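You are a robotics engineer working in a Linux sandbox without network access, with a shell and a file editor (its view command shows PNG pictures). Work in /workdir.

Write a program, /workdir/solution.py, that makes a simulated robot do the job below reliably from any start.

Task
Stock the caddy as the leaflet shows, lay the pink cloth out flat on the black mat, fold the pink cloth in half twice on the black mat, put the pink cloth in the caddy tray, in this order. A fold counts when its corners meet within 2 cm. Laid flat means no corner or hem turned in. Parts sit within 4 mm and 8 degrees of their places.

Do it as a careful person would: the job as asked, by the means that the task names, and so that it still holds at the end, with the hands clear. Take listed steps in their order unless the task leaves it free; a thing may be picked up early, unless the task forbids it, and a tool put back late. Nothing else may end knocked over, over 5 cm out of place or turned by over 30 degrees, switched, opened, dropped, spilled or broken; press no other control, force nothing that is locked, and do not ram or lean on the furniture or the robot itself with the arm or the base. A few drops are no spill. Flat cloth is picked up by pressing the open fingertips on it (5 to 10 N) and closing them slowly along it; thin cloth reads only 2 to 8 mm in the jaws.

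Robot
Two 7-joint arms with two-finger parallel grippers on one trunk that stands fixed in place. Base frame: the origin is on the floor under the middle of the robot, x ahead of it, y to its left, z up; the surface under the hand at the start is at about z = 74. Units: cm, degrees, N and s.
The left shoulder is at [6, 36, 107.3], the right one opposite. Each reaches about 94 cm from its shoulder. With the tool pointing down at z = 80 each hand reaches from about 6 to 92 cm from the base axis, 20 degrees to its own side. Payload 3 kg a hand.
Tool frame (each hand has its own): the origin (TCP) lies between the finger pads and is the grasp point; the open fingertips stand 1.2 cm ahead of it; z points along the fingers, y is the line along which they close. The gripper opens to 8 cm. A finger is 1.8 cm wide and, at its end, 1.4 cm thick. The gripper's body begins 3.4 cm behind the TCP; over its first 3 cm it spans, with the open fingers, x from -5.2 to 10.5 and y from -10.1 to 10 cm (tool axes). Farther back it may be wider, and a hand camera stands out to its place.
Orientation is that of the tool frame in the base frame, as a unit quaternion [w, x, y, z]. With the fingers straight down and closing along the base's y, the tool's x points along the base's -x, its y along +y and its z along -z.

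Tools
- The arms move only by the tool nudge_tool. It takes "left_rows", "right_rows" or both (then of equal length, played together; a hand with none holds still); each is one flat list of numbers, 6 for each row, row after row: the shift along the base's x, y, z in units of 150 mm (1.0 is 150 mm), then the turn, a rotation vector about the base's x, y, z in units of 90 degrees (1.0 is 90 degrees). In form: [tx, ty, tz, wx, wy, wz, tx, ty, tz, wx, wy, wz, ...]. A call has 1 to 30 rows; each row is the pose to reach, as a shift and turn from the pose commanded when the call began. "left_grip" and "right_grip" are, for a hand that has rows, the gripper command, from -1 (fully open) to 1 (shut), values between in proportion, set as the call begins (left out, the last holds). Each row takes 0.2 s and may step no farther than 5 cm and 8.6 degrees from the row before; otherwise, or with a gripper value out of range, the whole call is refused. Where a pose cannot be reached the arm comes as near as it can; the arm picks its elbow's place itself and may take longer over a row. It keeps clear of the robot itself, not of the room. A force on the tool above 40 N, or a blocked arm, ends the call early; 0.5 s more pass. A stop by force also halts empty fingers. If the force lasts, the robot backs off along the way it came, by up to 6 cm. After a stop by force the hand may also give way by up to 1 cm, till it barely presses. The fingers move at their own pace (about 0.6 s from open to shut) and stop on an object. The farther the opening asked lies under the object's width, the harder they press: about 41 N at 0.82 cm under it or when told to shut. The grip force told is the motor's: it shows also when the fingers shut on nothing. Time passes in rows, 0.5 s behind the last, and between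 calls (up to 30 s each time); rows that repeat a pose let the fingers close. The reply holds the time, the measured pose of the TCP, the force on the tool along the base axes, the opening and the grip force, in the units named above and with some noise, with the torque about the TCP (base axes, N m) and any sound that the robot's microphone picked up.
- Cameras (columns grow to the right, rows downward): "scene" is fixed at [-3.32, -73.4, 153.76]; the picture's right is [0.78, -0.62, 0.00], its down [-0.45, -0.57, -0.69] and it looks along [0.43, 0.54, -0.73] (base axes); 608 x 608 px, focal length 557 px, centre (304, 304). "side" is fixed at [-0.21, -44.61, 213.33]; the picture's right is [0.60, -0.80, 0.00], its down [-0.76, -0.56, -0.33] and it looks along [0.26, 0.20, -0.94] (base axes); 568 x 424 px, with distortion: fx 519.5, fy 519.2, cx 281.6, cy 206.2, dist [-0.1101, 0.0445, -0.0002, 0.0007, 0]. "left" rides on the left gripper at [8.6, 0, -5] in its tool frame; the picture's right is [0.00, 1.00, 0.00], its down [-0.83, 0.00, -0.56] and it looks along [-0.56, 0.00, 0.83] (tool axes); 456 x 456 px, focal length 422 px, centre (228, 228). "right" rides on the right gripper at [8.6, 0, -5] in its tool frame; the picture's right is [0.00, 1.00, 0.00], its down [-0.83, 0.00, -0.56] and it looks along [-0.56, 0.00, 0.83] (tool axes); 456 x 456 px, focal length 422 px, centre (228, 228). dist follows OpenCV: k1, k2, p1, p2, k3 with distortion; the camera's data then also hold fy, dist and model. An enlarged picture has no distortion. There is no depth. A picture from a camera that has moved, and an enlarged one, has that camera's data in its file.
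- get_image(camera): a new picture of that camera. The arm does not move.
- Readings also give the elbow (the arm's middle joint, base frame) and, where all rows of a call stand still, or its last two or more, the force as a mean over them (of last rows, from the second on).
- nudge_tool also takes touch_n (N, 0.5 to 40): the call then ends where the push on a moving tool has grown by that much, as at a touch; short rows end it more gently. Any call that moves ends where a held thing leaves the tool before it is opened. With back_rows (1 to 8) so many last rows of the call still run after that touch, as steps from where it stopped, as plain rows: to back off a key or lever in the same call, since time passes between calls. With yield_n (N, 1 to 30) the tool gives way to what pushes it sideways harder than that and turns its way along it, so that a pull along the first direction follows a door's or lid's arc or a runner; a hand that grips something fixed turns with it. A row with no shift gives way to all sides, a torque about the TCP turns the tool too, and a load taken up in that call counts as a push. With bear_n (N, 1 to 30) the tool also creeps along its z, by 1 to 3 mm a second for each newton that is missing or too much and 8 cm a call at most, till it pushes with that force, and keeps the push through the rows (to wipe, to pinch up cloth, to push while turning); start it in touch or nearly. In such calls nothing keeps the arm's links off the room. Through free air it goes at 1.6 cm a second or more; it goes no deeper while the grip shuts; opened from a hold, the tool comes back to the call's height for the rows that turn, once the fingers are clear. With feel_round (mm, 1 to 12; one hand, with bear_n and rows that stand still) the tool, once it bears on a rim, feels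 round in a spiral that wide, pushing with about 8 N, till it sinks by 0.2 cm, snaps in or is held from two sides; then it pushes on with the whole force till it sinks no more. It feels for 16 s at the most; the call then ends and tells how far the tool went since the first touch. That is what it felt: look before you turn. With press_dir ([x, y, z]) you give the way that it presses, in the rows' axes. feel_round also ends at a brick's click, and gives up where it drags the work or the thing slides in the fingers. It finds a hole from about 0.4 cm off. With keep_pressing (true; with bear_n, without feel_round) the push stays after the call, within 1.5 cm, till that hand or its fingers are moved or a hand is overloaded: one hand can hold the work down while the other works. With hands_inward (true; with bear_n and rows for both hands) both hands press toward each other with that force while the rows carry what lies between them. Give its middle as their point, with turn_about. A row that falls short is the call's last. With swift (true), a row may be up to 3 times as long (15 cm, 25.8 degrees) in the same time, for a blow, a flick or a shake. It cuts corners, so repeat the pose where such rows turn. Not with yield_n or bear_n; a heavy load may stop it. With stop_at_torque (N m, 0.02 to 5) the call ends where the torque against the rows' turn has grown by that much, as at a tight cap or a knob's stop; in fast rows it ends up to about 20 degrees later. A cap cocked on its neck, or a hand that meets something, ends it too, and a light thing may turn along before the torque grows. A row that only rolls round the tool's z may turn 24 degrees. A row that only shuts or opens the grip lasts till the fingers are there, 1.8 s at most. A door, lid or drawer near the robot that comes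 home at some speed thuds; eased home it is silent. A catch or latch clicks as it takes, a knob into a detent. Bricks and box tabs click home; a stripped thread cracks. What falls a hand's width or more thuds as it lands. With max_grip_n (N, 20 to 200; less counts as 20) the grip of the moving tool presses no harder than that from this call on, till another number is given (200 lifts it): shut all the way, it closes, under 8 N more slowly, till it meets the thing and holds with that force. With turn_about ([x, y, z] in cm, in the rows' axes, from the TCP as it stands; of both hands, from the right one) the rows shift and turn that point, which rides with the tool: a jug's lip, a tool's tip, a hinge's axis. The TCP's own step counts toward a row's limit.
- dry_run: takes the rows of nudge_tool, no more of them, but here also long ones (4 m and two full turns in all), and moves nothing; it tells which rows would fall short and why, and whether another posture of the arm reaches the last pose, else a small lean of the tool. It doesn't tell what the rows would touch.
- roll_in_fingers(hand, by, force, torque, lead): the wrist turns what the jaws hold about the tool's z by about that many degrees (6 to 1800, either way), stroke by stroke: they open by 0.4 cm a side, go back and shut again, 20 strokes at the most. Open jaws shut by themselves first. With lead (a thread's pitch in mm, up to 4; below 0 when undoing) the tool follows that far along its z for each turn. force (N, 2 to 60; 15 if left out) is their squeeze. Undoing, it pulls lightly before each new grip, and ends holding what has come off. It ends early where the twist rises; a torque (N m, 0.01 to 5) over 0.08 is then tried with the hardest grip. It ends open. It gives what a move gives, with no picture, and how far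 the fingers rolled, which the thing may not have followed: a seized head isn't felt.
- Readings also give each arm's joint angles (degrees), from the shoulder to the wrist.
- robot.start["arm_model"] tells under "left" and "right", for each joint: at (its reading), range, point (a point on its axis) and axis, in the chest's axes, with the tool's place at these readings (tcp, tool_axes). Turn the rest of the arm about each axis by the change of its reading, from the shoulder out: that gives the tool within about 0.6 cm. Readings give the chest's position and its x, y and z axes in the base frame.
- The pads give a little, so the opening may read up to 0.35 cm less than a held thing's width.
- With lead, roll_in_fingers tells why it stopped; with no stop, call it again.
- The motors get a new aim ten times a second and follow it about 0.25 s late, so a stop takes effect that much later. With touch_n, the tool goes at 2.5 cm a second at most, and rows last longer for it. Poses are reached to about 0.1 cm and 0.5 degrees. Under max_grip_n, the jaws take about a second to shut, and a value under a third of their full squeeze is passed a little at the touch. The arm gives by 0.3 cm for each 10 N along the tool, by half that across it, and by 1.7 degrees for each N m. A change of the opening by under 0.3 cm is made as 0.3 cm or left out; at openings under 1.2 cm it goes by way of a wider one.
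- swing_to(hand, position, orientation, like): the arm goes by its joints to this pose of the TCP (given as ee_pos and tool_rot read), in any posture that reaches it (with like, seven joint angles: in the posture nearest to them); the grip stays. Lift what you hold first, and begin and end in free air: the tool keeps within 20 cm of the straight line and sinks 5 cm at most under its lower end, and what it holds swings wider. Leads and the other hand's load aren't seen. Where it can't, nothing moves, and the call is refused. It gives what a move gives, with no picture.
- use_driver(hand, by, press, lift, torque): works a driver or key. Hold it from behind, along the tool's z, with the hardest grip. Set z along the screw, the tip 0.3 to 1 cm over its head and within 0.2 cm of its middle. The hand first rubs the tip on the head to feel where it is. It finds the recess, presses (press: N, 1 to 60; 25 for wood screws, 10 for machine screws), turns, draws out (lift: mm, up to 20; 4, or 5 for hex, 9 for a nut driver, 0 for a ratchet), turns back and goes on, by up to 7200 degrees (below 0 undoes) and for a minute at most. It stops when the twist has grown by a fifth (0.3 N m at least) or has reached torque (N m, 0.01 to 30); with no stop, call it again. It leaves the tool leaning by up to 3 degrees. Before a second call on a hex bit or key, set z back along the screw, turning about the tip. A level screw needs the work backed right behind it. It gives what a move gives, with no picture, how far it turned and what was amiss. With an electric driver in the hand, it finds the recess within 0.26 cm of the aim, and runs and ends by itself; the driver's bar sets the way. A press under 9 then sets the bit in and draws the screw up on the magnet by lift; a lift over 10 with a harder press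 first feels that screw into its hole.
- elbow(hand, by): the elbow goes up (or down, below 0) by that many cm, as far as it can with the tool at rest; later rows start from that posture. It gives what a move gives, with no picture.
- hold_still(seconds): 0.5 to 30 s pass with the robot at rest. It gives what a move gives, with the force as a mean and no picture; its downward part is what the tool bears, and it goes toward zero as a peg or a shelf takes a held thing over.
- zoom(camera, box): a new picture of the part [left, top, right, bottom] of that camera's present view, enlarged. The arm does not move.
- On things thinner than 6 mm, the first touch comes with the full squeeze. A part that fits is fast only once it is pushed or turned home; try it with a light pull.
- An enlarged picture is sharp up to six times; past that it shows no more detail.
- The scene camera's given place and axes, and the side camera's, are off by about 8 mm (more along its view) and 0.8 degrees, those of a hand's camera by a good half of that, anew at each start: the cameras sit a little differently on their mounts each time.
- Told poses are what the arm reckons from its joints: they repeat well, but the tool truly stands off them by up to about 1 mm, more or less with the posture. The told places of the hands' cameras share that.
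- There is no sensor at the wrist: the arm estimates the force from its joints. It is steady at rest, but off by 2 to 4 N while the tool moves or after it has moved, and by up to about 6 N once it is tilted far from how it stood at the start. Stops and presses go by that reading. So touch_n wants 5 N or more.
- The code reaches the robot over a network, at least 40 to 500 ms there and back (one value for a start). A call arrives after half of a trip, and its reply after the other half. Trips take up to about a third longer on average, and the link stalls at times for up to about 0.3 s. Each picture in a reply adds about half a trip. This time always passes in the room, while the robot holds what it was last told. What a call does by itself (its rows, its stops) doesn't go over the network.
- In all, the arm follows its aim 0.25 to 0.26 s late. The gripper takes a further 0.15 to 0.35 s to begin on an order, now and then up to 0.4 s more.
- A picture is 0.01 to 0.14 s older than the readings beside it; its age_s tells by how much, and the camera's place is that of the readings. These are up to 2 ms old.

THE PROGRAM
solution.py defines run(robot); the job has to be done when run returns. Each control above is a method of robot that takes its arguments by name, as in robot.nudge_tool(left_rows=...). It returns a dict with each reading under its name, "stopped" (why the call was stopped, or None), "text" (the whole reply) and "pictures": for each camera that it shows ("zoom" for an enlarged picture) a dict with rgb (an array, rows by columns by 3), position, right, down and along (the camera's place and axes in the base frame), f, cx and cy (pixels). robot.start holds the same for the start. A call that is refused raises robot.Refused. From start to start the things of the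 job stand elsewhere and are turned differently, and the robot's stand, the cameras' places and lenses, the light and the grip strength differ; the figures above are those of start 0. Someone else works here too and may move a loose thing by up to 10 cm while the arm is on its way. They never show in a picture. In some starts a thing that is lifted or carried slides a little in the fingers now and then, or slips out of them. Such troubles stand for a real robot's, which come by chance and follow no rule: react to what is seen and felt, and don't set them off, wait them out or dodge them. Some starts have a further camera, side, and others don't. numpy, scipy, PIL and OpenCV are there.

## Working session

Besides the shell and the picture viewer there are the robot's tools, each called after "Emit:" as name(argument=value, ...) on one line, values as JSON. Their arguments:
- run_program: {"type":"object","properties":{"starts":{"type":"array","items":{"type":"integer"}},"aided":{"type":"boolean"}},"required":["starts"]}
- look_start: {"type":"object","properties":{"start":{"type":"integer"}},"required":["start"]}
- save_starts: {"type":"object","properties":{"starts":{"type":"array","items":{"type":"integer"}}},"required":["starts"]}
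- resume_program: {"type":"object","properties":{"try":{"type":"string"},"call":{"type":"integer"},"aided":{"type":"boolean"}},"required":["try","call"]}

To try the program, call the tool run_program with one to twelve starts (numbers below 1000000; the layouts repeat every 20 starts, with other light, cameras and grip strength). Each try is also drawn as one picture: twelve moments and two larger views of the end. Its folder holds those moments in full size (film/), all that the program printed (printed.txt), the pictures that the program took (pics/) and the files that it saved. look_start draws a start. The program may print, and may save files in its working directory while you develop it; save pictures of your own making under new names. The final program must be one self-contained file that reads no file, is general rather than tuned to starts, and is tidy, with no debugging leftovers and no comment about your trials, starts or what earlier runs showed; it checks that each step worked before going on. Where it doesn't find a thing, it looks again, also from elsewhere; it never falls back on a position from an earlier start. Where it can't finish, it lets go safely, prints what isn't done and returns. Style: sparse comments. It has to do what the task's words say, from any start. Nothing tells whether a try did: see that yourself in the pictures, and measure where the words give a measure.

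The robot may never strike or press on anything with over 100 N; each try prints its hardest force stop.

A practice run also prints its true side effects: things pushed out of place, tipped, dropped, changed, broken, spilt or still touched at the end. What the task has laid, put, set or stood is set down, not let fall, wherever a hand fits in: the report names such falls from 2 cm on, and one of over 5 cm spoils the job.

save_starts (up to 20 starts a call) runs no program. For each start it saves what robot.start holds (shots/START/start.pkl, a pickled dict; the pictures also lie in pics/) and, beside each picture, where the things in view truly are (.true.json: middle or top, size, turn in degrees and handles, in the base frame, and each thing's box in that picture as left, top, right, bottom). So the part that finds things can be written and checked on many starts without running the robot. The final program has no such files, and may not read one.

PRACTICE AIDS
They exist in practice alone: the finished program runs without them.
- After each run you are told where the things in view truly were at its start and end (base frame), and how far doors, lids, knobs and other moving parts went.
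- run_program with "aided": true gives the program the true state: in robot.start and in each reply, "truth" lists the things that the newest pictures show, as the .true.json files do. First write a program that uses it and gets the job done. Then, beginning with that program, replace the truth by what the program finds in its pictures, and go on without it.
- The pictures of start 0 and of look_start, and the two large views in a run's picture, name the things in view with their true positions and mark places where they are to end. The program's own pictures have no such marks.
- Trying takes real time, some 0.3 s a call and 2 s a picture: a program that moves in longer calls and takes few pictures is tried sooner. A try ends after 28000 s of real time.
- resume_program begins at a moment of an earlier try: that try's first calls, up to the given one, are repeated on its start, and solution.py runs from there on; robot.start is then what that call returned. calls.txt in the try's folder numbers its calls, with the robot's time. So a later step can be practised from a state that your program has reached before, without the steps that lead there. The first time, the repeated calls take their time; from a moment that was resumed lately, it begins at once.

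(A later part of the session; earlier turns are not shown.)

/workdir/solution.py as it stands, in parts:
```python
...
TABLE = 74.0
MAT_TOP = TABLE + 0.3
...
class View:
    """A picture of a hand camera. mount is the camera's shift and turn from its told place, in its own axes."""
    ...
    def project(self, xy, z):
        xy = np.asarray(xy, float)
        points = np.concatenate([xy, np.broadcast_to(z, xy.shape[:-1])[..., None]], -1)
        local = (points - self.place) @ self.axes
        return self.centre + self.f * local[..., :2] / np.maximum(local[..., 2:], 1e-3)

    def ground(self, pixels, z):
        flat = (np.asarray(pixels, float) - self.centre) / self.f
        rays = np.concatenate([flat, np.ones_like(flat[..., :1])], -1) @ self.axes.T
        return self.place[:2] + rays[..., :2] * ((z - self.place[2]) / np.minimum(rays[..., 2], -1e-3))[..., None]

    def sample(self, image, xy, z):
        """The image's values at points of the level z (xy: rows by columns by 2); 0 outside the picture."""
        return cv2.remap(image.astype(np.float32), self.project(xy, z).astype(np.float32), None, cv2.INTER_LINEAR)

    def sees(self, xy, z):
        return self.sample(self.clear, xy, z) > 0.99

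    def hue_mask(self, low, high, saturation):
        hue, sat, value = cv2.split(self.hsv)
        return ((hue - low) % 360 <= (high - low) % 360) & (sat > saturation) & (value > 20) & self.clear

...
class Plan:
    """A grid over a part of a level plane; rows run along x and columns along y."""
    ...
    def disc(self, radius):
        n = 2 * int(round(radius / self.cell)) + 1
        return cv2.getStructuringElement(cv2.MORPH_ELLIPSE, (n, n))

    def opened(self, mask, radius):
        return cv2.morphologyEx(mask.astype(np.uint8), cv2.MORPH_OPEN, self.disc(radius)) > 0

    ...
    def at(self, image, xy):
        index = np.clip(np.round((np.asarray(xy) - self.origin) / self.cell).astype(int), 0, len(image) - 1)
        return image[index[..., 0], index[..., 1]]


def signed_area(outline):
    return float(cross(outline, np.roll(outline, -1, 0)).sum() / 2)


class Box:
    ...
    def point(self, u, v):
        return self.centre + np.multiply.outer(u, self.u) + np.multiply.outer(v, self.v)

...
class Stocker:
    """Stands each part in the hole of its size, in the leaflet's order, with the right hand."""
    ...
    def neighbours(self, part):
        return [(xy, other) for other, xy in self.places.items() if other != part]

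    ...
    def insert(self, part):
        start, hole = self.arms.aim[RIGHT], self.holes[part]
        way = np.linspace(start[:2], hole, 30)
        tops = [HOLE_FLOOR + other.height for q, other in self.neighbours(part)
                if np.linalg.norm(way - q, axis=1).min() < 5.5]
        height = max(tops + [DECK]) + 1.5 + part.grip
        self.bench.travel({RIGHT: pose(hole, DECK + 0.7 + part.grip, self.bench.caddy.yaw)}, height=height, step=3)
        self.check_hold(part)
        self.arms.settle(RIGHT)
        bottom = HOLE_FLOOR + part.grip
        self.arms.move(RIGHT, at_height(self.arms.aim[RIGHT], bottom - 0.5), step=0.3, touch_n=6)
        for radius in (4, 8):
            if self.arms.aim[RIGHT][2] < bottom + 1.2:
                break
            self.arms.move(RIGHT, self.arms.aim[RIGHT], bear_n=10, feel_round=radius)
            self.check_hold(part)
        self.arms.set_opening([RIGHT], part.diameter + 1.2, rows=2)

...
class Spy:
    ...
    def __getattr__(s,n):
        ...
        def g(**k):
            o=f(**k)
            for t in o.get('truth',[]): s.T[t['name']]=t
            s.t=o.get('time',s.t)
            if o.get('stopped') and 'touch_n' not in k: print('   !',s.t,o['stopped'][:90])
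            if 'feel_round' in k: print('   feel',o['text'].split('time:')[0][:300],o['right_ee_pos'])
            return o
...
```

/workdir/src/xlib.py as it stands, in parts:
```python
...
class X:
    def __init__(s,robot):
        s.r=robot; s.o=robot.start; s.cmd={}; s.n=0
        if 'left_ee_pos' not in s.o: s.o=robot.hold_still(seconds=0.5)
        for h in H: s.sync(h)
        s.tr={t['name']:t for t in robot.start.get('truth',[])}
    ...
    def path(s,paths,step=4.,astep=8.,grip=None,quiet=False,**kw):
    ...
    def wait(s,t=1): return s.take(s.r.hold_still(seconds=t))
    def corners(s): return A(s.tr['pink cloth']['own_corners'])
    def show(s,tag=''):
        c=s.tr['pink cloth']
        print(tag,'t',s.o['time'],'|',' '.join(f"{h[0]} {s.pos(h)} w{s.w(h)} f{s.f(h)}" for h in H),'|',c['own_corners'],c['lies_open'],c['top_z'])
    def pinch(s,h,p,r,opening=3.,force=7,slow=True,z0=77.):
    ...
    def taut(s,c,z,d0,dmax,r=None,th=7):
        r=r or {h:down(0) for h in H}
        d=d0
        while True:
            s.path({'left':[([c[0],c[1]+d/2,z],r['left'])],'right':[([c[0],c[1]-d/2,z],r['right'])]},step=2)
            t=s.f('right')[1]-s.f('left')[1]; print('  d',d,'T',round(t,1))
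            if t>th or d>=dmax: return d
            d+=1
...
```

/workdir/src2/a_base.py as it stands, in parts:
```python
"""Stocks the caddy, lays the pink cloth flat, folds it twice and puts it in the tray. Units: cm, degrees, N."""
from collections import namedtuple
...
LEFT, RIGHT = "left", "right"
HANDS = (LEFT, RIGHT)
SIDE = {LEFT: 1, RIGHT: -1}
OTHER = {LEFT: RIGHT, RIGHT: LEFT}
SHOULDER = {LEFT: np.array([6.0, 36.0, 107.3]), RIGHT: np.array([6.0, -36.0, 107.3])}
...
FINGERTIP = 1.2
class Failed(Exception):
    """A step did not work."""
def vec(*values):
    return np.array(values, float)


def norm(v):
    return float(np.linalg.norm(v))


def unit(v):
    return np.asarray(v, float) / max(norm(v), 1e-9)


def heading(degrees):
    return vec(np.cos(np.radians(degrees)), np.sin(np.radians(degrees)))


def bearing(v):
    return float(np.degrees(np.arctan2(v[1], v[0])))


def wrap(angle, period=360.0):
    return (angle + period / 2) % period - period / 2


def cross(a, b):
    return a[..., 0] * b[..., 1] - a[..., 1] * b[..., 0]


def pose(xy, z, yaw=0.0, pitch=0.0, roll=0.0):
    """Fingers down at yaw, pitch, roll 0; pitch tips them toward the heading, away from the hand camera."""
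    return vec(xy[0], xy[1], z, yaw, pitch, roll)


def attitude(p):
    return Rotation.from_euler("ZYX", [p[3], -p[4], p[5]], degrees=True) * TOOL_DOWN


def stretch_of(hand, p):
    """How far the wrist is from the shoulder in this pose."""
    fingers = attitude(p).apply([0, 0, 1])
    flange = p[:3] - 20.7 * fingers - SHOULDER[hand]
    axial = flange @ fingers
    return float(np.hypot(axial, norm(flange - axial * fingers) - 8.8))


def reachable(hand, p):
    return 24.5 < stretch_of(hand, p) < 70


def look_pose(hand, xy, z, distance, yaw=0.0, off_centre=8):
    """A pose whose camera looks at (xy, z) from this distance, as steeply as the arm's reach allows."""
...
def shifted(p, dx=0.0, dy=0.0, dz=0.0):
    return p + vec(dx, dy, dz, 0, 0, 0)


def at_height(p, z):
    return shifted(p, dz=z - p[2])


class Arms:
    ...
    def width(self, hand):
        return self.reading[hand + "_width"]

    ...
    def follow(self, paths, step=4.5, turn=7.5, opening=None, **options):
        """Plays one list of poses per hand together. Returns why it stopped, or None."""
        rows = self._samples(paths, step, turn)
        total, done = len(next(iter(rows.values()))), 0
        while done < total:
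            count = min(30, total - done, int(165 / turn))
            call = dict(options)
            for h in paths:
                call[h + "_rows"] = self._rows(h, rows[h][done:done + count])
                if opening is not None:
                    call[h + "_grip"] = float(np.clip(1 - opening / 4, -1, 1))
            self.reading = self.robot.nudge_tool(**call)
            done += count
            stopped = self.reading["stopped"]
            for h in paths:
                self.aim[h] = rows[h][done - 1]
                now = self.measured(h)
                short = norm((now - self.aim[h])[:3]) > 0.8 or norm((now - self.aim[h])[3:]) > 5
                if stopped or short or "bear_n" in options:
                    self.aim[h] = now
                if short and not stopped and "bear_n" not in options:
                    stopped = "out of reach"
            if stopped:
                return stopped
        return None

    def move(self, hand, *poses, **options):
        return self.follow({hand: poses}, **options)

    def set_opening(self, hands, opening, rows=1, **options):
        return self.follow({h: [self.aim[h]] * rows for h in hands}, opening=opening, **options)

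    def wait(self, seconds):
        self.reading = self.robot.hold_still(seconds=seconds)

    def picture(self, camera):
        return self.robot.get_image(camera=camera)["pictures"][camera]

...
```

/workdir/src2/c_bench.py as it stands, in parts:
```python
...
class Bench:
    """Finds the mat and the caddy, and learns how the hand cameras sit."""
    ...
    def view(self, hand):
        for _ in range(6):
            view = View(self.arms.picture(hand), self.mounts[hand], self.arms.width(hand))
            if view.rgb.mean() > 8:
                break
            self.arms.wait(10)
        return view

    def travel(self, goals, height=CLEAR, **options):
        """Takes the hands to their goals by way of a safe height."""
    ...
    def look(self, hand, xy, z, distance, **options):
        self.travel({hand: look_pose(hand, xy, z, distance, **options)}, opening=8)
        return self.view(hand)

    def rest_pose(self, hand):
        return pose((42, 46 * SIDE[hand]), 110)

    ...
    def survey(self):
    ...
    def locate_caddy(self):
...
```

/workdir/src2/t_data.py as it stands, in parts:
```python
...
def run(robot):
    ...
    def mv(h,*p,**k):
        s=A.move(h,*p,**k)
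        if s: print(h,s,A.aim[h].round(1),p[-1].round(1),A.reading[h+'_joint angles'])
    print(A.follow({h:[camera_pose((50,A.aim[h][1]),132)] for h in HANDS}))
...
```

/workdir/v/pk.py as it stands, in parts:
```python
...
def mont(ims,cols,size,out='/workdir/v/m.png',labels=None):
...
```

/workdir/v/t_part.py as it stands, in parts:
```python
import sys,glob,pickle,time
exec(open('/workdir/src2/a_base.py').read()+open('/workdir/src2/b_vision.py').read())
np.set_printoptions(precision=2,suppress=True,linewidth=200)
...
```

View /workdir/v/m.png

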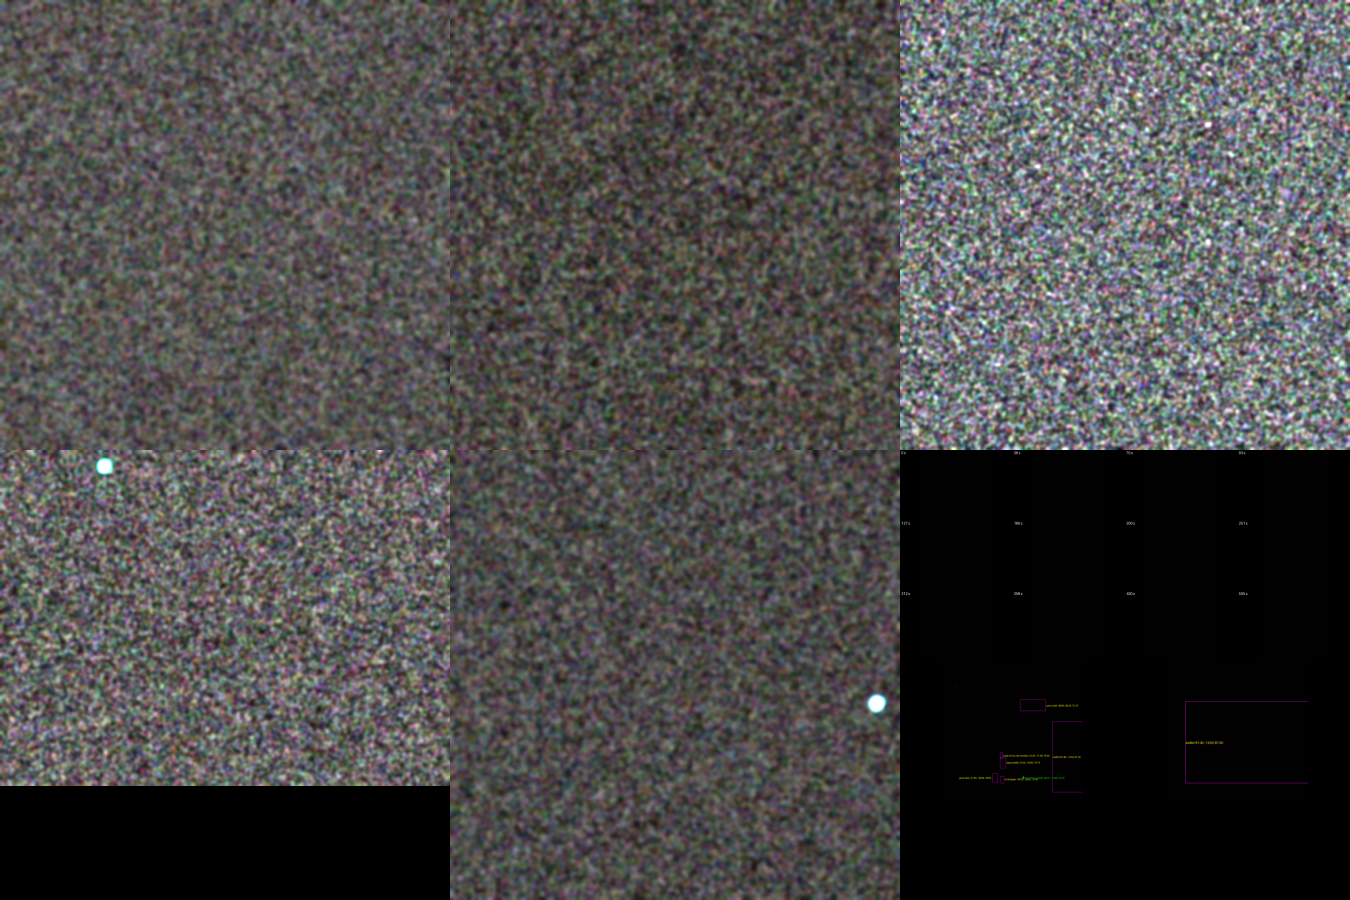

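```bash
cd /workdir
python3 - <<'E'
s=open('src2/a_base.py').read()
s=s.replace('''                short = norm((now - self.aim[h])[:3]) > 0.8 or norm((now - self.aim[h])[3:]) > 5
                if stopped or short or "bear_n" in options:
                    self.aim[h] = now
                if short and not stopped and "bear_n" not in options:
                    stopped = "out of reach"
''','''                off = max(norm((now - self.aim[h])[:3]), norm((now - self.aim[h])[3:]) / 5)
                if stopped or off > 0.4 or "bear_n" in options:
                    self.aim[h] = now
                if off > 1.5 and not stopped and "bear_n" not in options:
                    stopped = "out of reach"
''')
s=s.replace('''def reachable(hand, p):
    return 24.5 < stretch_of(hand, p) < 70
''','''def leaned(hand, p, most=30, sideways=True):
    """The pose, with the fingers tipped away from the shoulder or toward it as far as the arm's reach asks for."""
    outward = heading(bearing(p[:2] - SHOULDER[hand][:2]) - p[3]) * (1 if stretch_of(hand, p) > 45 else -1)
    outward = outward if sideways else vec(np.sign(outward[0]), 0)
    for lean in range(0, most + 1, 2):
        tipped = p + vec(0, 0, 0, 0, *outward * lean)
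        if 25 < stretch_of(hand, tipped) < 69.5:
            break
    return tipped


def usable_yaw(hand, xy, yaw):
    """The same heading as a yaw that the last joint can take at this place, or None."""
    outward = bearing(np.asarray(xy) - SHOULDER[hand][:2])
    turn = wrap(SIDE[hand] * (yaw - outward) + 45) - 45
    return outward + SIDE[hand] * turn if -185 < turn < 95 else None
''')
open('src2/a_base.py','w').write(s)
s=open('src2/c_bench.py').read()
s=s.replace('''        for _ in range(6):
            view = View(self.arms.picture(hand), self.mounts[hand], self.arms.width(hand))
            if view.rgb.mean() > 8:
                break
            self.arms.wait(10)
        return view
''','''        return View(self.arms.picture(hand), self.mounts[hand], self.arms.width(hand))
''')
open('src2/c_bench.py','w').write(s)
E
cat > src2/e_shape.py <<'E'


# ---------------------------------------------------------------- the cloth in pictures

CLOTH = 30.0
CLOTH_LEVEL = MAT_TOP + 0.1
PINCH_OPENING = 4.5


def pink_mask(view):
    red, green, blue = cv2.split(view.smooth)
    pink = view.hue_mask(295, 358, 0.14) & (red - green > 14)
    if pink.sum() < 200:
        return np.zeros_like(pink)
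    return (red - green > 0.33 * np.median((red - green)[pink])) & (blue > 0.93 * green) & view.clear


class Shape:
    """The cloth's outline as one view shows it."""

    def __init__(self, view, level=CLOTH_LEVEL):
        self.view = view
        self.plan = plan = Plan(view.ground(view.centre, level), 42, 0.1)
        outlines = plan.outlines(plan.opened(view.sample(pink_mask(view), plan.xy, level) > 0.5, 0.1))
        self.area = signed_area(outlines[0]) if outlines else 0.0
        if self.area < 15:
            return
        self.outline = outlines[0]
        cells = np.round((self.outline - plan.origin)[:, ::-1] / plan.cell).astype(np.int32)
        self.mask = cv2.fillPoly(np.zeros(plan.xy.shape[:2], np.uint8), [cells], 1)
        self.depth = cv2.distanceTransform(self.mask, cv2.DIST_L2, 5) * plan.cell
        self.centre = plan.xy[self.mask > 0].mean(0)
        self.in_view = cv2.erode(view.sees(plan.xy, level).astype(np.uint8), plan.disc(0.5))
        self.whole = plan.at(self.in_view, self.outline).all()

    def extreme(self, direction):
        along = self.outline @ unit(direction)
        return self.outline[along > along.max() - 0.12].mean(0)

    def inward(self, tip, radius=6.0):
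        near = (self.mask > 0) & (np.linalg.norm(self.plan.xy - tip, axis=2) < radius)
        return bearing(self.plan.xy[near].mean(0) - tip)

    def tips(self):
        """The outline's pointed places, those most like a corner of the cloth first."""
        points = self.outline
        ahead, behind = np.roll(points, -35, 0) - points, np.roll(points, 35, 0) - points
        angle = np.degrees(np.arctan2(cross(ahead, behind), (ahead * behind).sum(1))) % 360
        sharp = np.flatnonzero((angle == ndimage.minimum_filter1d(angle, 50, mode="wrap")) & (angle < 135))
        sharp = sorted(sharp, key=lambda k: abs(angle[k] - 88) / 6 - norm(points[k] - self.centre))
        return [points[k] for k in sharp] + [self.centre]

    def pinch_near(self, tip, yaw, margin=0.4):
        """The place nearest to tip where both open fingertips come down on cloth."""
        spots = Plan(tip, 9, 0.15).xy.reshape(-1, 2)
        depth = self.plan.at(self.depth, spots)
        for side in (-1, 1):
            for edge in (-0.45, 0.45):
                finger = side * (PINCH_OPENING / 2 + 0.5) * heading(yaw + 90) + edge * heading(yaw)
                depth = np.minimum(depth, self.plan.at(self.depth, spots + finger))
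        return spots[np.argmin(np.linalg.norm(spots - tip, axis=1) + 30 * np.maximum(margin - depth, 0))]

    def corners(self, box):
        """The outermost points toward the box's near right, far right, far left and near left."""
        return np.array([self.extreme(a * box.u + b * box.v) for a, b in ((-1, -1), (1, -1), (1, 1), (-1, 1))])
E
cat > src2/f_hands.py <<'E'


# ---------------------------------------------------------------- handling cloth

EMPTY = 0.13
LAY_RUN = (0.0, 3.5, 8.5, 19.5, 45.0)
LAY_HEIGHT = (3.4, 5.3, 8.8, 18.8, 46.0)


class Handler:
    """The ways of taking, carrying and putting down the cloth."""

    def __init__(self, bench):
        self.bench, self.arms, self.mat = bench, bench.arms, bench.mat
        self.holding = set()
        self.last_seen = self.mat.point(0, 25)

    def see(self, near=None, distance=50):
        """The whole cloth from above, with both hands free."""
        spots = [self.last_seen if near is None else near] + [self.mat.point(0, v) for v in (0, 35, -35)]
        for spot in spots:
            for extra in (0, 6, 12):
                hand = min(HANDS, key=lambda h: norm(spot - SHOULDER[h][:2]) - 12 * SIDE[h])
                aside = self.bench.rest_pose(OTHER[hand])
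                aside[1] = SIDE[hand] * min(SIDE[hand] * aside[1], SIDE[hand] * spot[1] - 42)
                self.bench.travel({hand: look_pose(hand, spot + vec(2, 0), TABLE, distance + extra),
                                   OTHER[hand]: aside}, opening=8)
                shape = Shape(self.bench.view(hand))
                if shape.area < 15:
                    break
                spot = self.last_seen = shape.centre
                if shape.whole or extra == 12:
                    return shape
        raise Failed("the pink cloth was not found")

    def see_tip(self, hand, near, direction):
        """The cloth's end in this direction, while the other hand holds it."""
        for _ in range(3):
            shape = Shape(self.bench.look(hand, near, TABLE, 34))
            if shape.area < 15:
                near = near - 10 * direction
                continue
            near = shape.extreme(direction)
            if shape.plan.at(shape.in_view, near + 2 * direction):
                return shape, near
        raise Failed("the cloth's end was not seen")

    def press(self, hands, deeper=0.15):
        """Feels for the surface with each hand, then bears on it with a few newtons."""
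        for hand in hands:
            start = self.arms.aim[hand]
            self.arms.move(hand, at_height(start, TABLE + 0.6), step=0.3, touch_n=5)
            self.arms.aim[hand] = at_height(start, self.arms.aim[hand][2])
        self.arms.follow({h: [shifted(self.arms.aim[h], dz=-deeper)] for h in hands})

    def shut(self, hands):
        for _ in range(4):
            if not self.arms.set_opening(hands, 0, rows=2):
                break
            self.arms.follow({h: [shifted(self.arms.aim[h], dz=-0.08)] for h in hands})

    def pinch(self, grips, opening=PINCH_OPENING, height=TABLE + 3.2):
        self.bench.travel({h: at_height(p, height) for h, p in grips.items()}, opening=opening)
        missing = list(grips)
        for deeper in (0.15, 0.2, 0.25):
            self.press(missing, deeper)
            self.shut(missing)
            self.holding |= set(missing)
            self.arms.follow({h: [shifted(self.arms.aim[h], dz=0.9)] for h in missing})
            missing = [h for h in missing if self.arms.width(h) < EMPTY]
            if not missing:
                return
            self.holding -= set(missing)
            self.arms.set_opening(missing, opening)
        raise Failed("the fingers did not get hold of the cloth")

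    def carry(self, paths, step=3.0, **options):
        """Follows the paths, leaning the hands where the reach needs it, and checks that the cloth is still held."""
        paths = {h: [leaned(h, p) for p in path] for h, path in paths.items()}
        stopped = self.arms.follow(paths, step=step, **options)
        if any(self.arms.width(h) < EMPTY - 0.03 for h in self.holding):
            raise Failed("the cloth slipped out of the fingers")
        if stopped and "touch_n" not in options:
            raise Failed(stopped)
        return stopped

    def side_by_side(self, middle, gap, z, yaws, pitch=0.0):
        return {h: pose(middle + SIDE[h] * gap / 2 * self.mat.v, z, self.mat.yaw + yaws[h], pitch) for h in HANDS}

    def stretch(self, middle, gap, most, z, yaws):
        """Lifts the cloth with both hands and draws them apart till it is taut. Returns their distance."""
        start = self.side_by_side(middle, gap, z, yaws)
        rise = {h: at_height((self.arms.aim[h] * 3 + start[h]) / 4, (self.arms.aim[h][2] + z) / 2) for h in HANDS}
        self.carry({h: [rise[h], start[h]] for h in HANDS})
        self.carry({h: [p] for h, p in self.side_by_side(middle, most, z, yaws).items()}, step=0.22, touch_n=5)
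        return norm(self.arms.aim[LEFT][:2] - self.arms.aim[RIGHT][:2]) - 0.4

    def lay(self, ends, direction, length):
        """Draws the hanging cloth onto the table, the hands coming down to their ends along direction."""
        runs = [length] + [s for s in LAY_RUN[::-1] if s < length - 1]
        paths = {h: [at_height(shifted(end, *-direction * s), TABLE + np.interp(s, LAY_RUN, LAY_HEIGHT)) for s in runs]
                 for h, end in ends.items()}
        top = {h: shifted(path[0], dz=3) for h, path in paths.items()}
        self.carry({h: [at_height(self.arms.aim[h], max(self.arms.aim[h][2], top[h][2] - 12)), top[h]] for h in ends})
        self.carry(paths, step=2.0)

    def release(self, hands=HANDS, opening=4.0):
        hands = [h for h in hands if h in self.holding]
        if hands:
            self.holding -= set(hands)
            self.arms.set_opening(hands, opening, rows=2)
            self.arms.follow({h: [shifted(self.arms.aim[h], dz=8)] for h in hands})

    def put_down(self):
        """After a mishap: sets down on the mat whatever is still held."""
        held = [h for h in self.holding if self.arms.width(h) >= EMPTY - 0.03]
        if len(held) == 1:
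            hand = held[0]
            self.bench.rest(OTHER[hand])
            goal = pose(self.mat.point(-6, 5 * SIDE[hand]), TABLE + 40, -60 * SIDE[hand])
            self.arms.move(hand, leaned(hand, at_height(self.arms.aim[hand], goal[2])), leaned(hand, goal), step=3)
        if held:
            self.arms.follow({h: [leaned(h, at_height(self.arms.aim[h], TABLE + 6))] for h in held}, step=2.5)
            self.last_seen = np.mean([self.arms.aim[h][:2] for h in held], 0)
        self.release()

    def slide(self, starts, ends):
        """Presses the shut fingertips on the cloth's leading hem and draws it over the mat."""
        poses = {}
        for hand in starts:
            far = max((starts[hand], ends[hand]), key=lambda xy: abs(norm(xy - SHOULDER[hand][:2]) - 55))
            poses[hand] = leaned(hand, pose(far, TABLE + 1.7, self.mat.yaw), most=20, sideways=False)
        low = {h: lowest_point(poses[h]) for h in starts}
        self.bench.travel({h: vec(*starts[h] - low[h], TABLE + 2.8, *poses[h][3:]) for h in starts}, opening=0)
        self.press(list(starts), 0.05)
        for _ in range(5):
            goals = {h: [vec(*ends[h] - low[h], *self.arms.aim[h][2:])] for h in starts}
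            if not self.arms.follow(goals, step=0.6, bear_n=5):
                break
        self.arms.follow({h: [shifted(self.arms.aim[h], dz=4)] for h in starts})


def lowest_point(p):
    """Where the fingertips touch down, from the TCP."""
    return attitude(p).apply([0.9 * np.clip(p[4] / 4, -1, 1), 0, FINGERTIP])[:2]
E
cat > src2/g_spread.py <<'E'


# ---------------------------------------------------------------- laying the cloth flat

class Spreader:
    """Opens the crumpled cloth and lays it flat on the mat."""

    def __init__(self, handler):
        self.do, self.arms, self.mat = handler, handler.arms, handler.mat
        x, y = self.mat.centre
        self.home = self.mat.point(np.clip(55 - x, -2, 1), 1.8)
        self.work = vec(max(44, x - 14), np.clip(0, y + 6, y + 22))

    def take_tip(self, shape, tips):
        for tip in tips:
            yaw = usable_yaw(LEFT, tip, shape.inward(tip))
            if yaw is not None:
                grip = leaned(LEFT, pose(shape.pinch_near(tip, yaw), TABLE + 1.5, yaw), most=16, sideways=False)
                if stretch_of(LEFT, grip) < 70.5:
                    return self.do.pinch({LEFT: grip}, height=TABLE + 5)
        raise Failed("no end of the cloth is in reach")

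    def hold_diagonal(self, shape):
        """Hung by one corner, the cloth trails the opposite one; hung by any other point, it trails some corner."""
        self.take_tip(shape, shape.tips())
        end = pose(self.work + 20 * self.mat.v, 0, self.mat.yaw - 90)
        for tries_left in (2, 1, 0):
            self.do.bench.rest(RIGHT)
            self.do.lay({LEFT: end}, self.mat.v, 41)
            shape, tip = self.do.see_tip(RIGHT, self.work - 11 * self.mat.v, -self.mat.v)
            self.note("kite", shape, tip)
            if norm(tip - end[:2]) > 34.5 or not tries_left:
                break
            self.do.release()
            self.do.bench.rest(RIGHT)
            self.take_tip(shape, [tip + (self.mat.v * 0)])
        yaw = np.clip(shape.inward(tip), 60, 120)
        self.do.pinch({RIGHT: pose(shape.pinch_near(tip, yaw), 0, yaw)}, height=TABLE + 4)

    def note(self, *what):
        pass

    def open_out(self, shape):
        """The taut diagonal is laid as a triangle; its upper apex and one end of the diagonal are then neighbours."""
        self.hold_diagonal(shape)
        yaws = {LEFT: -90, RIGHT: 90}
        gap = norm(self.arms.aim[LEFT][:2] - self.arms.aim[RIGHT][:2])
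        apex = self.work - 7 * self.mat.u
        gap = self.do.stretch(apex, gap - 5, 40, TABLE + 29, yaws)
        self.note("diagonal", gap)
        self.do.lay(self.do.side_by_side(apex + 22 * self.mat.u, gap, 0, yaws), self.mat.u, 24)
        self.do.release([LEFT])
        shape, tip = self.do.see_tip(LEFT, apex + 5 * self.mat.u + 2 * self.mat.v, -self.mat.u)
        self.note("triangle", shape, tip)
        yaw = np.clip(shape.inward(tip), -30, 20)
        self.do.pinch({LEFT: pose(shape.pinch_near(tip, yaw, 1.0), 0, yaw)}, height=TABLE + 4)
        yaws = {LEFT: -50, RIGHT: 50}
        gap = self.do.stretch(self.home - 4 * self.mat.u, 21, 32, TABLE + 36, yaws)
        self.note("edge", gap)
        self.lay_toward_robot(gap, yaws)

    def lay_toward_robot(self, gap, yaws):
        self.do.lay(self.do.side_by_side(self.home - 18.5 * self.mat.u, gap, 0, yaws), -self.mat.u, 28)
        self.do.release()
E
cat > src2/t_dev.py <<'E'

import pickle, time, os
np.set_printoptions(precision=1,suppress=True,linewidth=200)
LOG=open('log.txt','w')
def log(*a):
    LOG.write(' '.join(str(round(float(x),2)) if isinstance(x,(float,np.floating)) else str(x).replace('\n','') for x in a)+'\n'); LOG.flush()
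class Spy:
    def __init__(s,r):
        s.r=r; s.start=r.start; s.Refused=r.Refused; s.T={t['name']:t for t in r.start.get('truth',[])}; s.t=r.start.get('time',0); s.n=0; s.k=0
        if 'left_ee_pos' not in s.start: s.start=r.hold_still(seconds=0.5); s.n+=1
    def __getattr__(s,n):
        f=getattr(s.r,n)
        def g(**k):
            o=f(**k); s.n+=1
            for t in o.get('truth',[]): s.T[t['name']]=t
            s.t=o.get('time',s.t)
            if o.get('stopped') and ('touch_n' not in k or '40 N' in o['stopped'] or 'left the' in o['stopped']): log('   !',s.t,o['stopped'][:75])
            if 'feel_round' in k: log('   feel',o['text'].split('time:')[0][:200],o['right_ee_pos'])
            return o
        return g
    def cloth(s):
        c=s.T.get('pink cloth')
        return (np.array(c['own_corners']).round(1).tolist(),c['lies_open'],c['top_z']) if c else None
    def note(s,tag,*w):
        rest=[]
        for x in w:
            if isinstance(x,(Shape,View)):
                v=x.view if isinstance(x,Shape) else x
                im=v.rgb.clip(0,255).astype(np.uint8)[...,::-1].copy()
                for y in w:
                    if isinstance(y,np.ndarray) and y.shape[-1]==2:
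                        for p in v.project(y.reshape(-1,2),74.4): cv2.circle(im,tuple(int(t) for t in p),3,(0,255,255),1)
                c=s.T.get('pink cloth')
                if c:
                    for i,q in enumerate(c['own_corners']):
                        p=v.project(vec(*q[:2]),q[2]); cv2.drawMarker(im,tuple(int(t) for t in np.clip(p,-999,999)),(255,255,0),cv2.MARKER_CROSS,6)
                cv2.imwrite(f'n{s.k:02d}_{tag}.png',im); pickle.dump((v.__dict__|{'smooth':None,'hsv':None,'rgb':v.rgb.astype(np.uint8)},c),open(f'n{s.k:02d}_{tag}.pkl','wb')); s.k+=1
                if isinstance(x,Shape): rest.append(f'area {x.area/900:.3f}')
            else: rest.append(x)
        log(f'[{s.n}] {s.t:.0f}',tag,*rest,'|',s.cloth())
def setup(robot,stock=True):
    R=Spy(robot); B=Bench(R)
    of=B.arms.follow
    def follow(paths,**k):
        r=of(paths,**k)
        if r=='out of reach': log('   ! reach',R.t,{h:(p[-1].round(0).tolist(),B.arms.aim[h].round(0).tolist(),round(stretch_of(h,p[-1])),B.arms.reading[h+'_joint angles']) for h,p in paths.items()})
        return r
    B.arms.follow=follow
    B.survey()
    if stock and R.start.get('time',0)<5: Stocker(B).run()
    else: B.locate_caddy()
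    log('STATE',repr(dict(mat=(B.mat.centre.tolist(),float(B.mat.yaw),B.mat.size.tolist()),caddy=(B.caddy.centre.tolist(),float(B.caddy.yaw),B.caddy.size.tolist()),mounts={h:m.tolist() for h,m in B.mounts.items()})))
    H=Handler(B); op=H.pinch
    def pinch(g,**k):
        try: op(g,**k)
        finally: log('   pinch',{h:(B.arms.aim[h].round(1).tolist(),B.arms.width(h)) for h in g})
    H.pinch=pinch
    return R,B,H
E
cat > src2/t_run.py <<'E'
def run(robot):
    try:
        R,B,H=setup(robot)
        S=Spreader(H); S.note=R.note
        sh=H.see(); R.note('pile',sh,np.array(sh.tips()[:1]))
        S.open_out(sh)
        sh=H.see(S.home); R.note('laid',sh,sh.corners(B.mat))
    except Failed as e: print('FAILED',e); log('FAILED',e)
E
cat > mk2.sh <<'E'
#!/bin/bash
cd /workdir; cat src2/[a-s]_*.py src2/t_dev.py ${1:-src2/t_run.py} > solution.py; python3 -m pyflakes solution.py 2>/dev/null | grep -v "imported but" ; python3 -c "import ast;ast.parse(open('/workdir/solution.py').read())"
E
cat > v/notes.py <<'E'
import sys,glob,cv2,re,os
sys.path.insert(0,'/workdir/v'); from pk import mont
# notes.py RUNS(comma) regex cols size
ims=[];lab=[]
for r in sys.argv[1].split(','):
  for d in sorted(glob.glob(f'/workdir/runs/{r}*'),key=lambda d:int(d.split('start')[-1])):
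    for f in sorted(glob.glob(d+'/n*.png')):
        if re.search(sys.argv[2],os.path.basename(f)): ims.append(cv2.imread(f)[...,::-1]); lab.append(d.split('start')[-1]+' '+os.path.basename(f)[1:-4])
mont(ims,int(sys.argv[3]),int(sys.argv[4]),labels=lab)
E
cat > lg.sh <<'E'
#!/bin/bash
# lg.sh RUN [regex] [width]
for d in $(ls -d /workdir/runs/$1* | sort -V); do echo "== ${d##*/}"; grep -v ^STATE $d/log.txt | grep -E "${2:-.}" | cut -c1-${3:-230}; done
E
chmod +x mk2.sh lg.sh; ./mk2.sh
```

```text
(no output)
```

Emit:
run_program(starts=[0,3,5,12], aided=true)

```text
start 0: the program ran to its end; ended at 176 s after 100 calls; force stops 0; side effects: none; picture: runs/043_start0/film.png
truly, at the start (base frame, cm): spray bottle middle [41.8, -59.6, 79.7], turned 163.0 degrees; glue stick middle [34.1, -53.5, 78.6], turned 84.0 degrees; oil dropper middle [36.2, -37.7, 78.4], turned -85.0 degrees; tube of nozzle needles middle [34.7, -31.7, 78.3], turned -90.0 degrees; pink cloth middle [56.8, 28.4, 76.0], its own corners [[45.3, 24.0, 74.1], [56.9, 26.7, 74.1], [64.9, 39.3, 74.1], [56.2, 21.8, 74.1]], 25% lying open; black mat top [48.2, -8.0, 74.3], turned -90.0 degrees; caddy tray top [49.7, -44.5, 74.7], turned -90.0 degrees; leaflet middle [81.2, -15.0, 87.3], turned -97.0 degrees; cleaning caddy middle [49.7, -41.8, 75.6], turned -90.0 degrees
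truly, at the end (base frame, cm): spray bottle middle [56.6, -32.1, 80.4], turned 163.0 degrees; glue stick middle [51.3, -32.0, 79.3], turned 83.0 degrees; oil dropper middle [46.8, -32.1, 79.1], turned -85.0 degrees; tube of nozzle needles middle [42.2, -32.1, 79.0], turned -90.0 degrees; pink cloth middle [43.9, 9.3, 75.5], its own corners [[41.8, 23.8, 74.1], [45.1, 7.0, 74.5], [50.9, -7.7, 74.4], [36.6, 1.2, 74.4]], 34% lying open; black mat top [48.2, -8.0, 74.3], turned -90.0 degrees; caddy tray top [49.7, -44.5, 74.7], turned -90.0 degrees; cleaning caddy middle [49.7, -41.8, 75.6], turned -90.0 degrees
FAILED no end of the cloth is in reach

start 3: the program ran to its end; ended at 175 s after 98 calls; force stops 0; side effects: none; picture: runs/043_start3/film.png
truly, at the start (base frame, cm): spray bottle middle [52.5, -43.5, 79.7], turned -147.0 degrees; glue stick middle [48.6, -15.5, 78.6], turned 16.0 degrees; oil dropper middle [53.5, -19.9, 78.4], turned -100.0 degrees; tube of nozzle needles middle [57.2, -13.7, 78.3], turned -99.0 degrees; pink cloth middle [67.2, 41.3, 76.0], its own corners [[57.6, 41.5, 74.4], [68.0, 41.2, 74.1], [75.9, 51.1, 74.2], [61.8, 36.9, 74.1]], 21% lying open; black mat top [68.2, 12.0, 74.3], turned -90.0 degrees; caddy tray top [69.7, -24.5, 74.7], turned -90.0 degrees; cleaning caddy middle [69.7, -21.8, 75.6], turned -90.0 degrees
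truly, at the end (base frame, cm): spray bottle middle [76.8, -12.4, 80.4], turned -147.0 degrees; glue stick middle [71.3, -12.5, 79.3], turned 16.0 degrees; oil dropper middle [66.7, -12.5, 79.1], turned -98.0 degrees; tube of nozzle needles middle [62.3, -12.5, 79.0], turned -98.0 degrees; pink cloth middle [52.3, 25.6, 75.5], its own corners [[54.1, 16.7, 74.4], [48.1, 10.2, 74.1], [54.8, 19.9, 74.4], [57.7, 39.9, 74.1]], 37% lying open; black mat top [68.2, 12.0, 74.3], turned -90.0 degrees; caddy tray top [69.7, -25.0, 74.7], turned -90.0 degrees
FAILED no end of the cloth is in reach

start 5: the program ran to its end; ended at 188 s after 110 calls; force stops 0; side effects: none; picture: runs/043_start5/film.png
truly, at the start (base frame, cm): spray bottle middle [42.3, -40.8, 79.7], turned -155.0 degrees; glue stick middle [36.9, -26.8, 78.6], turned 97.0 degrees; oil dropper middle [34.4, -11.1, 78.4], turned -117.0 degrees; tube of nozzle needles middle [40.9, -14.7, 78.3], turned -114.0 degrees; pink cloth middle [55.7, 44.9, 76.2], its own corners [[45.7, 39.8, 74.1], [56.1, 42.7, 74.1], [61.4, 56.4, 74.1], [56.1, 37.4, 74.1]], 20% lying open; black mat top [53.2, 17.0, 74.3], turned -90.0 degrees; caddy tray top [54.7, -19.5, 74.7], turned -90.0 degrees; cleaning caddy middle [54.7, -16.8, 75.6], turned -90.0 degrees; test cube middle [92.1, -31.7, 75.5], turned -81.0 degrees; leaflet middle [87.1, 12.9, 87.3], turned -94.0 degrees
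truly, at the end (base frame, cm): spray bottle middle [61.6, -7.0, 80.4], turned -150.0 degrees; glue stick middle [56.3, -7.0, 79.3], turned 98.0 degrees; oil dropper middle [51.6, -7.0, 79.1], turned -117.0 degrees; tube of nozzle needles middle [47.4, -6.9, 79.0], turned -114.0 degrees; pink cloth middle [44.5, 33.2, 75.6], its own corners [[45.9, 49.8, 74.1], [43.4, 29.0, 74.4], [51.8, 17.7, 74.6], [38.9, 23.3, 74.4]], 32% lying open; black mat top [53.2, 17.0, 74.3], turned -90.0 degrees; caddy tray top [54.7, -19.5, 74.7], turned -90.0 degrees
spray bottle: it slipped out of the fingers; trying again
FAILED no end of the cloth is in reach

start 12: the program ran to its end; ended at 186 s after 98 calls; force stops 0; side effects: none; picture: runs/043_start12/film.png
truly, at the start (base frame, cm): spray bottle middle [38.2, -64.5, 79.7], turned 146.0 degrees; glue stick middle [40.2, -55.0, 78.6], turned -172.0 degrees; oil dropper middle [35.8, -53.4, 78.4], turned -114.0 degrees; tube of nozzle needles middle [36.5, -49.0, 78.3], turned -74.0 degrees; pink cloth middle [60.9, 9.3, 76.1], its own corners [[51.3, 3.4, 74.1], [61.1, 7.6, 74.1], [67.9, 20.8, 74.1], [62.4, 3.5, 74.1]], 21% lying open; black mat top [53.2, -23.0, 74.3], turned -90.0 degrees; caddy tray top [54.7, -59.5, 74.7], turned -90.0 degrees; cleaning caddy middle [54.7, -56.8, 75.6], turned -90.0 degrees; leaflet middle [87.8, -26.2, 87.3], turned -78.0 degrees
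truly, at the end (base frame, cm): spray bottle middle [61.7, -47.0, 80.4], turned 151.0 degrees; glue stick middle [56.4, -47.0, 79.3], turned -172.0 degrees; oil dropper middle [51.7, -47.0, 79.1], turned -69.0 degrees; tube of nozzle needles middle [47.3, -47.0, 79.0], turned -74.0 degrees; pink cloth middle [43.7, 10.7, 75.7], its own corners [[50.8, 20.7, 74.1], [43.9, 9.1, 74.1], [48.5, -4.9, 74.1], [36.3, 3.9, 74.1]], 28% lying open; black mat top [53.2, -23.0, 74.3], turned -90.0 degrees; caddy tray top [54.7, -59.5, 74.7], turned -90.0 degrees; cleaning caddy middle [54.7, -56.8, 75.6], turned -90.0 degrees
FAILED no end of the cloth is in reach
```

```bash
cd /workdir; ./lg.sh 043; python3 v/notes.py 043 . 6 300
```

```text
== 043_start0
[85] 137 pile area 0.245 [[44.4 25. ]] | ([[45.3, 24.0, 74.1], [56.9, 26.7, 74.1], [64.9, 39.3, 74.1], [56.2, 21.8, 74.1]], 0.25, 79.5)
   pinch {'left': ([48.5, 27.1, 76.6, 26.7, 0.0, 0.0], 0.85)}
[97] 169 kite area 0.180 [50.6 -7.7] | ([[43.9, 24.1, 75.3], [45.1, 7.0, 74.5], [50.9, -7.7, 74.4], [36.6, 1.2, 74.4]], 0.32, 79.1)
FAILED no end of the cloth is in reach
== 043_start3
   feel  [66.12, -12.51, 80.77]
[83] 135 pile area 0.195 [[63.5 34.8]] | ([[57.6, 41.5, 74.4], [68.0, 41.2, 74.1], [75.9, 51.1, 74.2], [61.8, 36.9, 74.1]], 0.21, 79.2)
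   pinch {'left': ([65.4, 38.0, 77.0, 63.3, 0.0, 0.0], 0.35)}
[95] 168 kite area 0.187 [47.3 10.2] | ([[54.1, 16.7, 74.4], [47.9, 10.2, 74.1], [54.8, 19.9, 74.4], [57.7, 39.8, 74.1]], 0.36, 77.8)
FAILED no end of the cloth is in reach
== 043_start5
   ! 43.6 stopped in row 5 (right hand): the held thing left the tool; the commanded 
[95] 146 pile area 0.168 [[44.6 40.4]] | ([[45.7, 39.8, 74.1], [56.1, 42.7, 74.1], [61.4, 56.4, 74.1], [56.1, 37.4, 74.1]], 0.2, 81.4)
   pinch {'left': ([48.5, 43.1, 76.7, 34.4, 0.0, 0.0], 0.35)}
[107] 181 kite area 0.157 [51.9 18.4] | ([[46.0, 49.1, 74.1], [43.4, 29.0, 74.4], [51.8, 17.7, 74.6], [38.9, 23.3, 74.4]], 0.31, 78.3)
FAILED no end of the cloth is in reach
== 043_start12
[83] 148 pile area 0.202 [[50.1  4.2]] | ([[51.3, 3.4, 74.1], [61.1, 7.6, 74.1], [67.9, 20.8, 74.1], [62.4, 3.5, 74.1]], 0.21, 80.9)
   pinch {'left': ([53.9, 7.1, 77.0, 39.4, -0.2, -0.6], 0.77)}
[95] 179 kite area 0.106 [48.6 -4.8] | ([[49.7, 21.0, 74.2], [43.9, 9.2, 74.1], [48.5, -4.9, 74.1], [36.3, 3.9, 74.1]], 0.26, 79.5)
FAILED no end of the cloth is in reach
```

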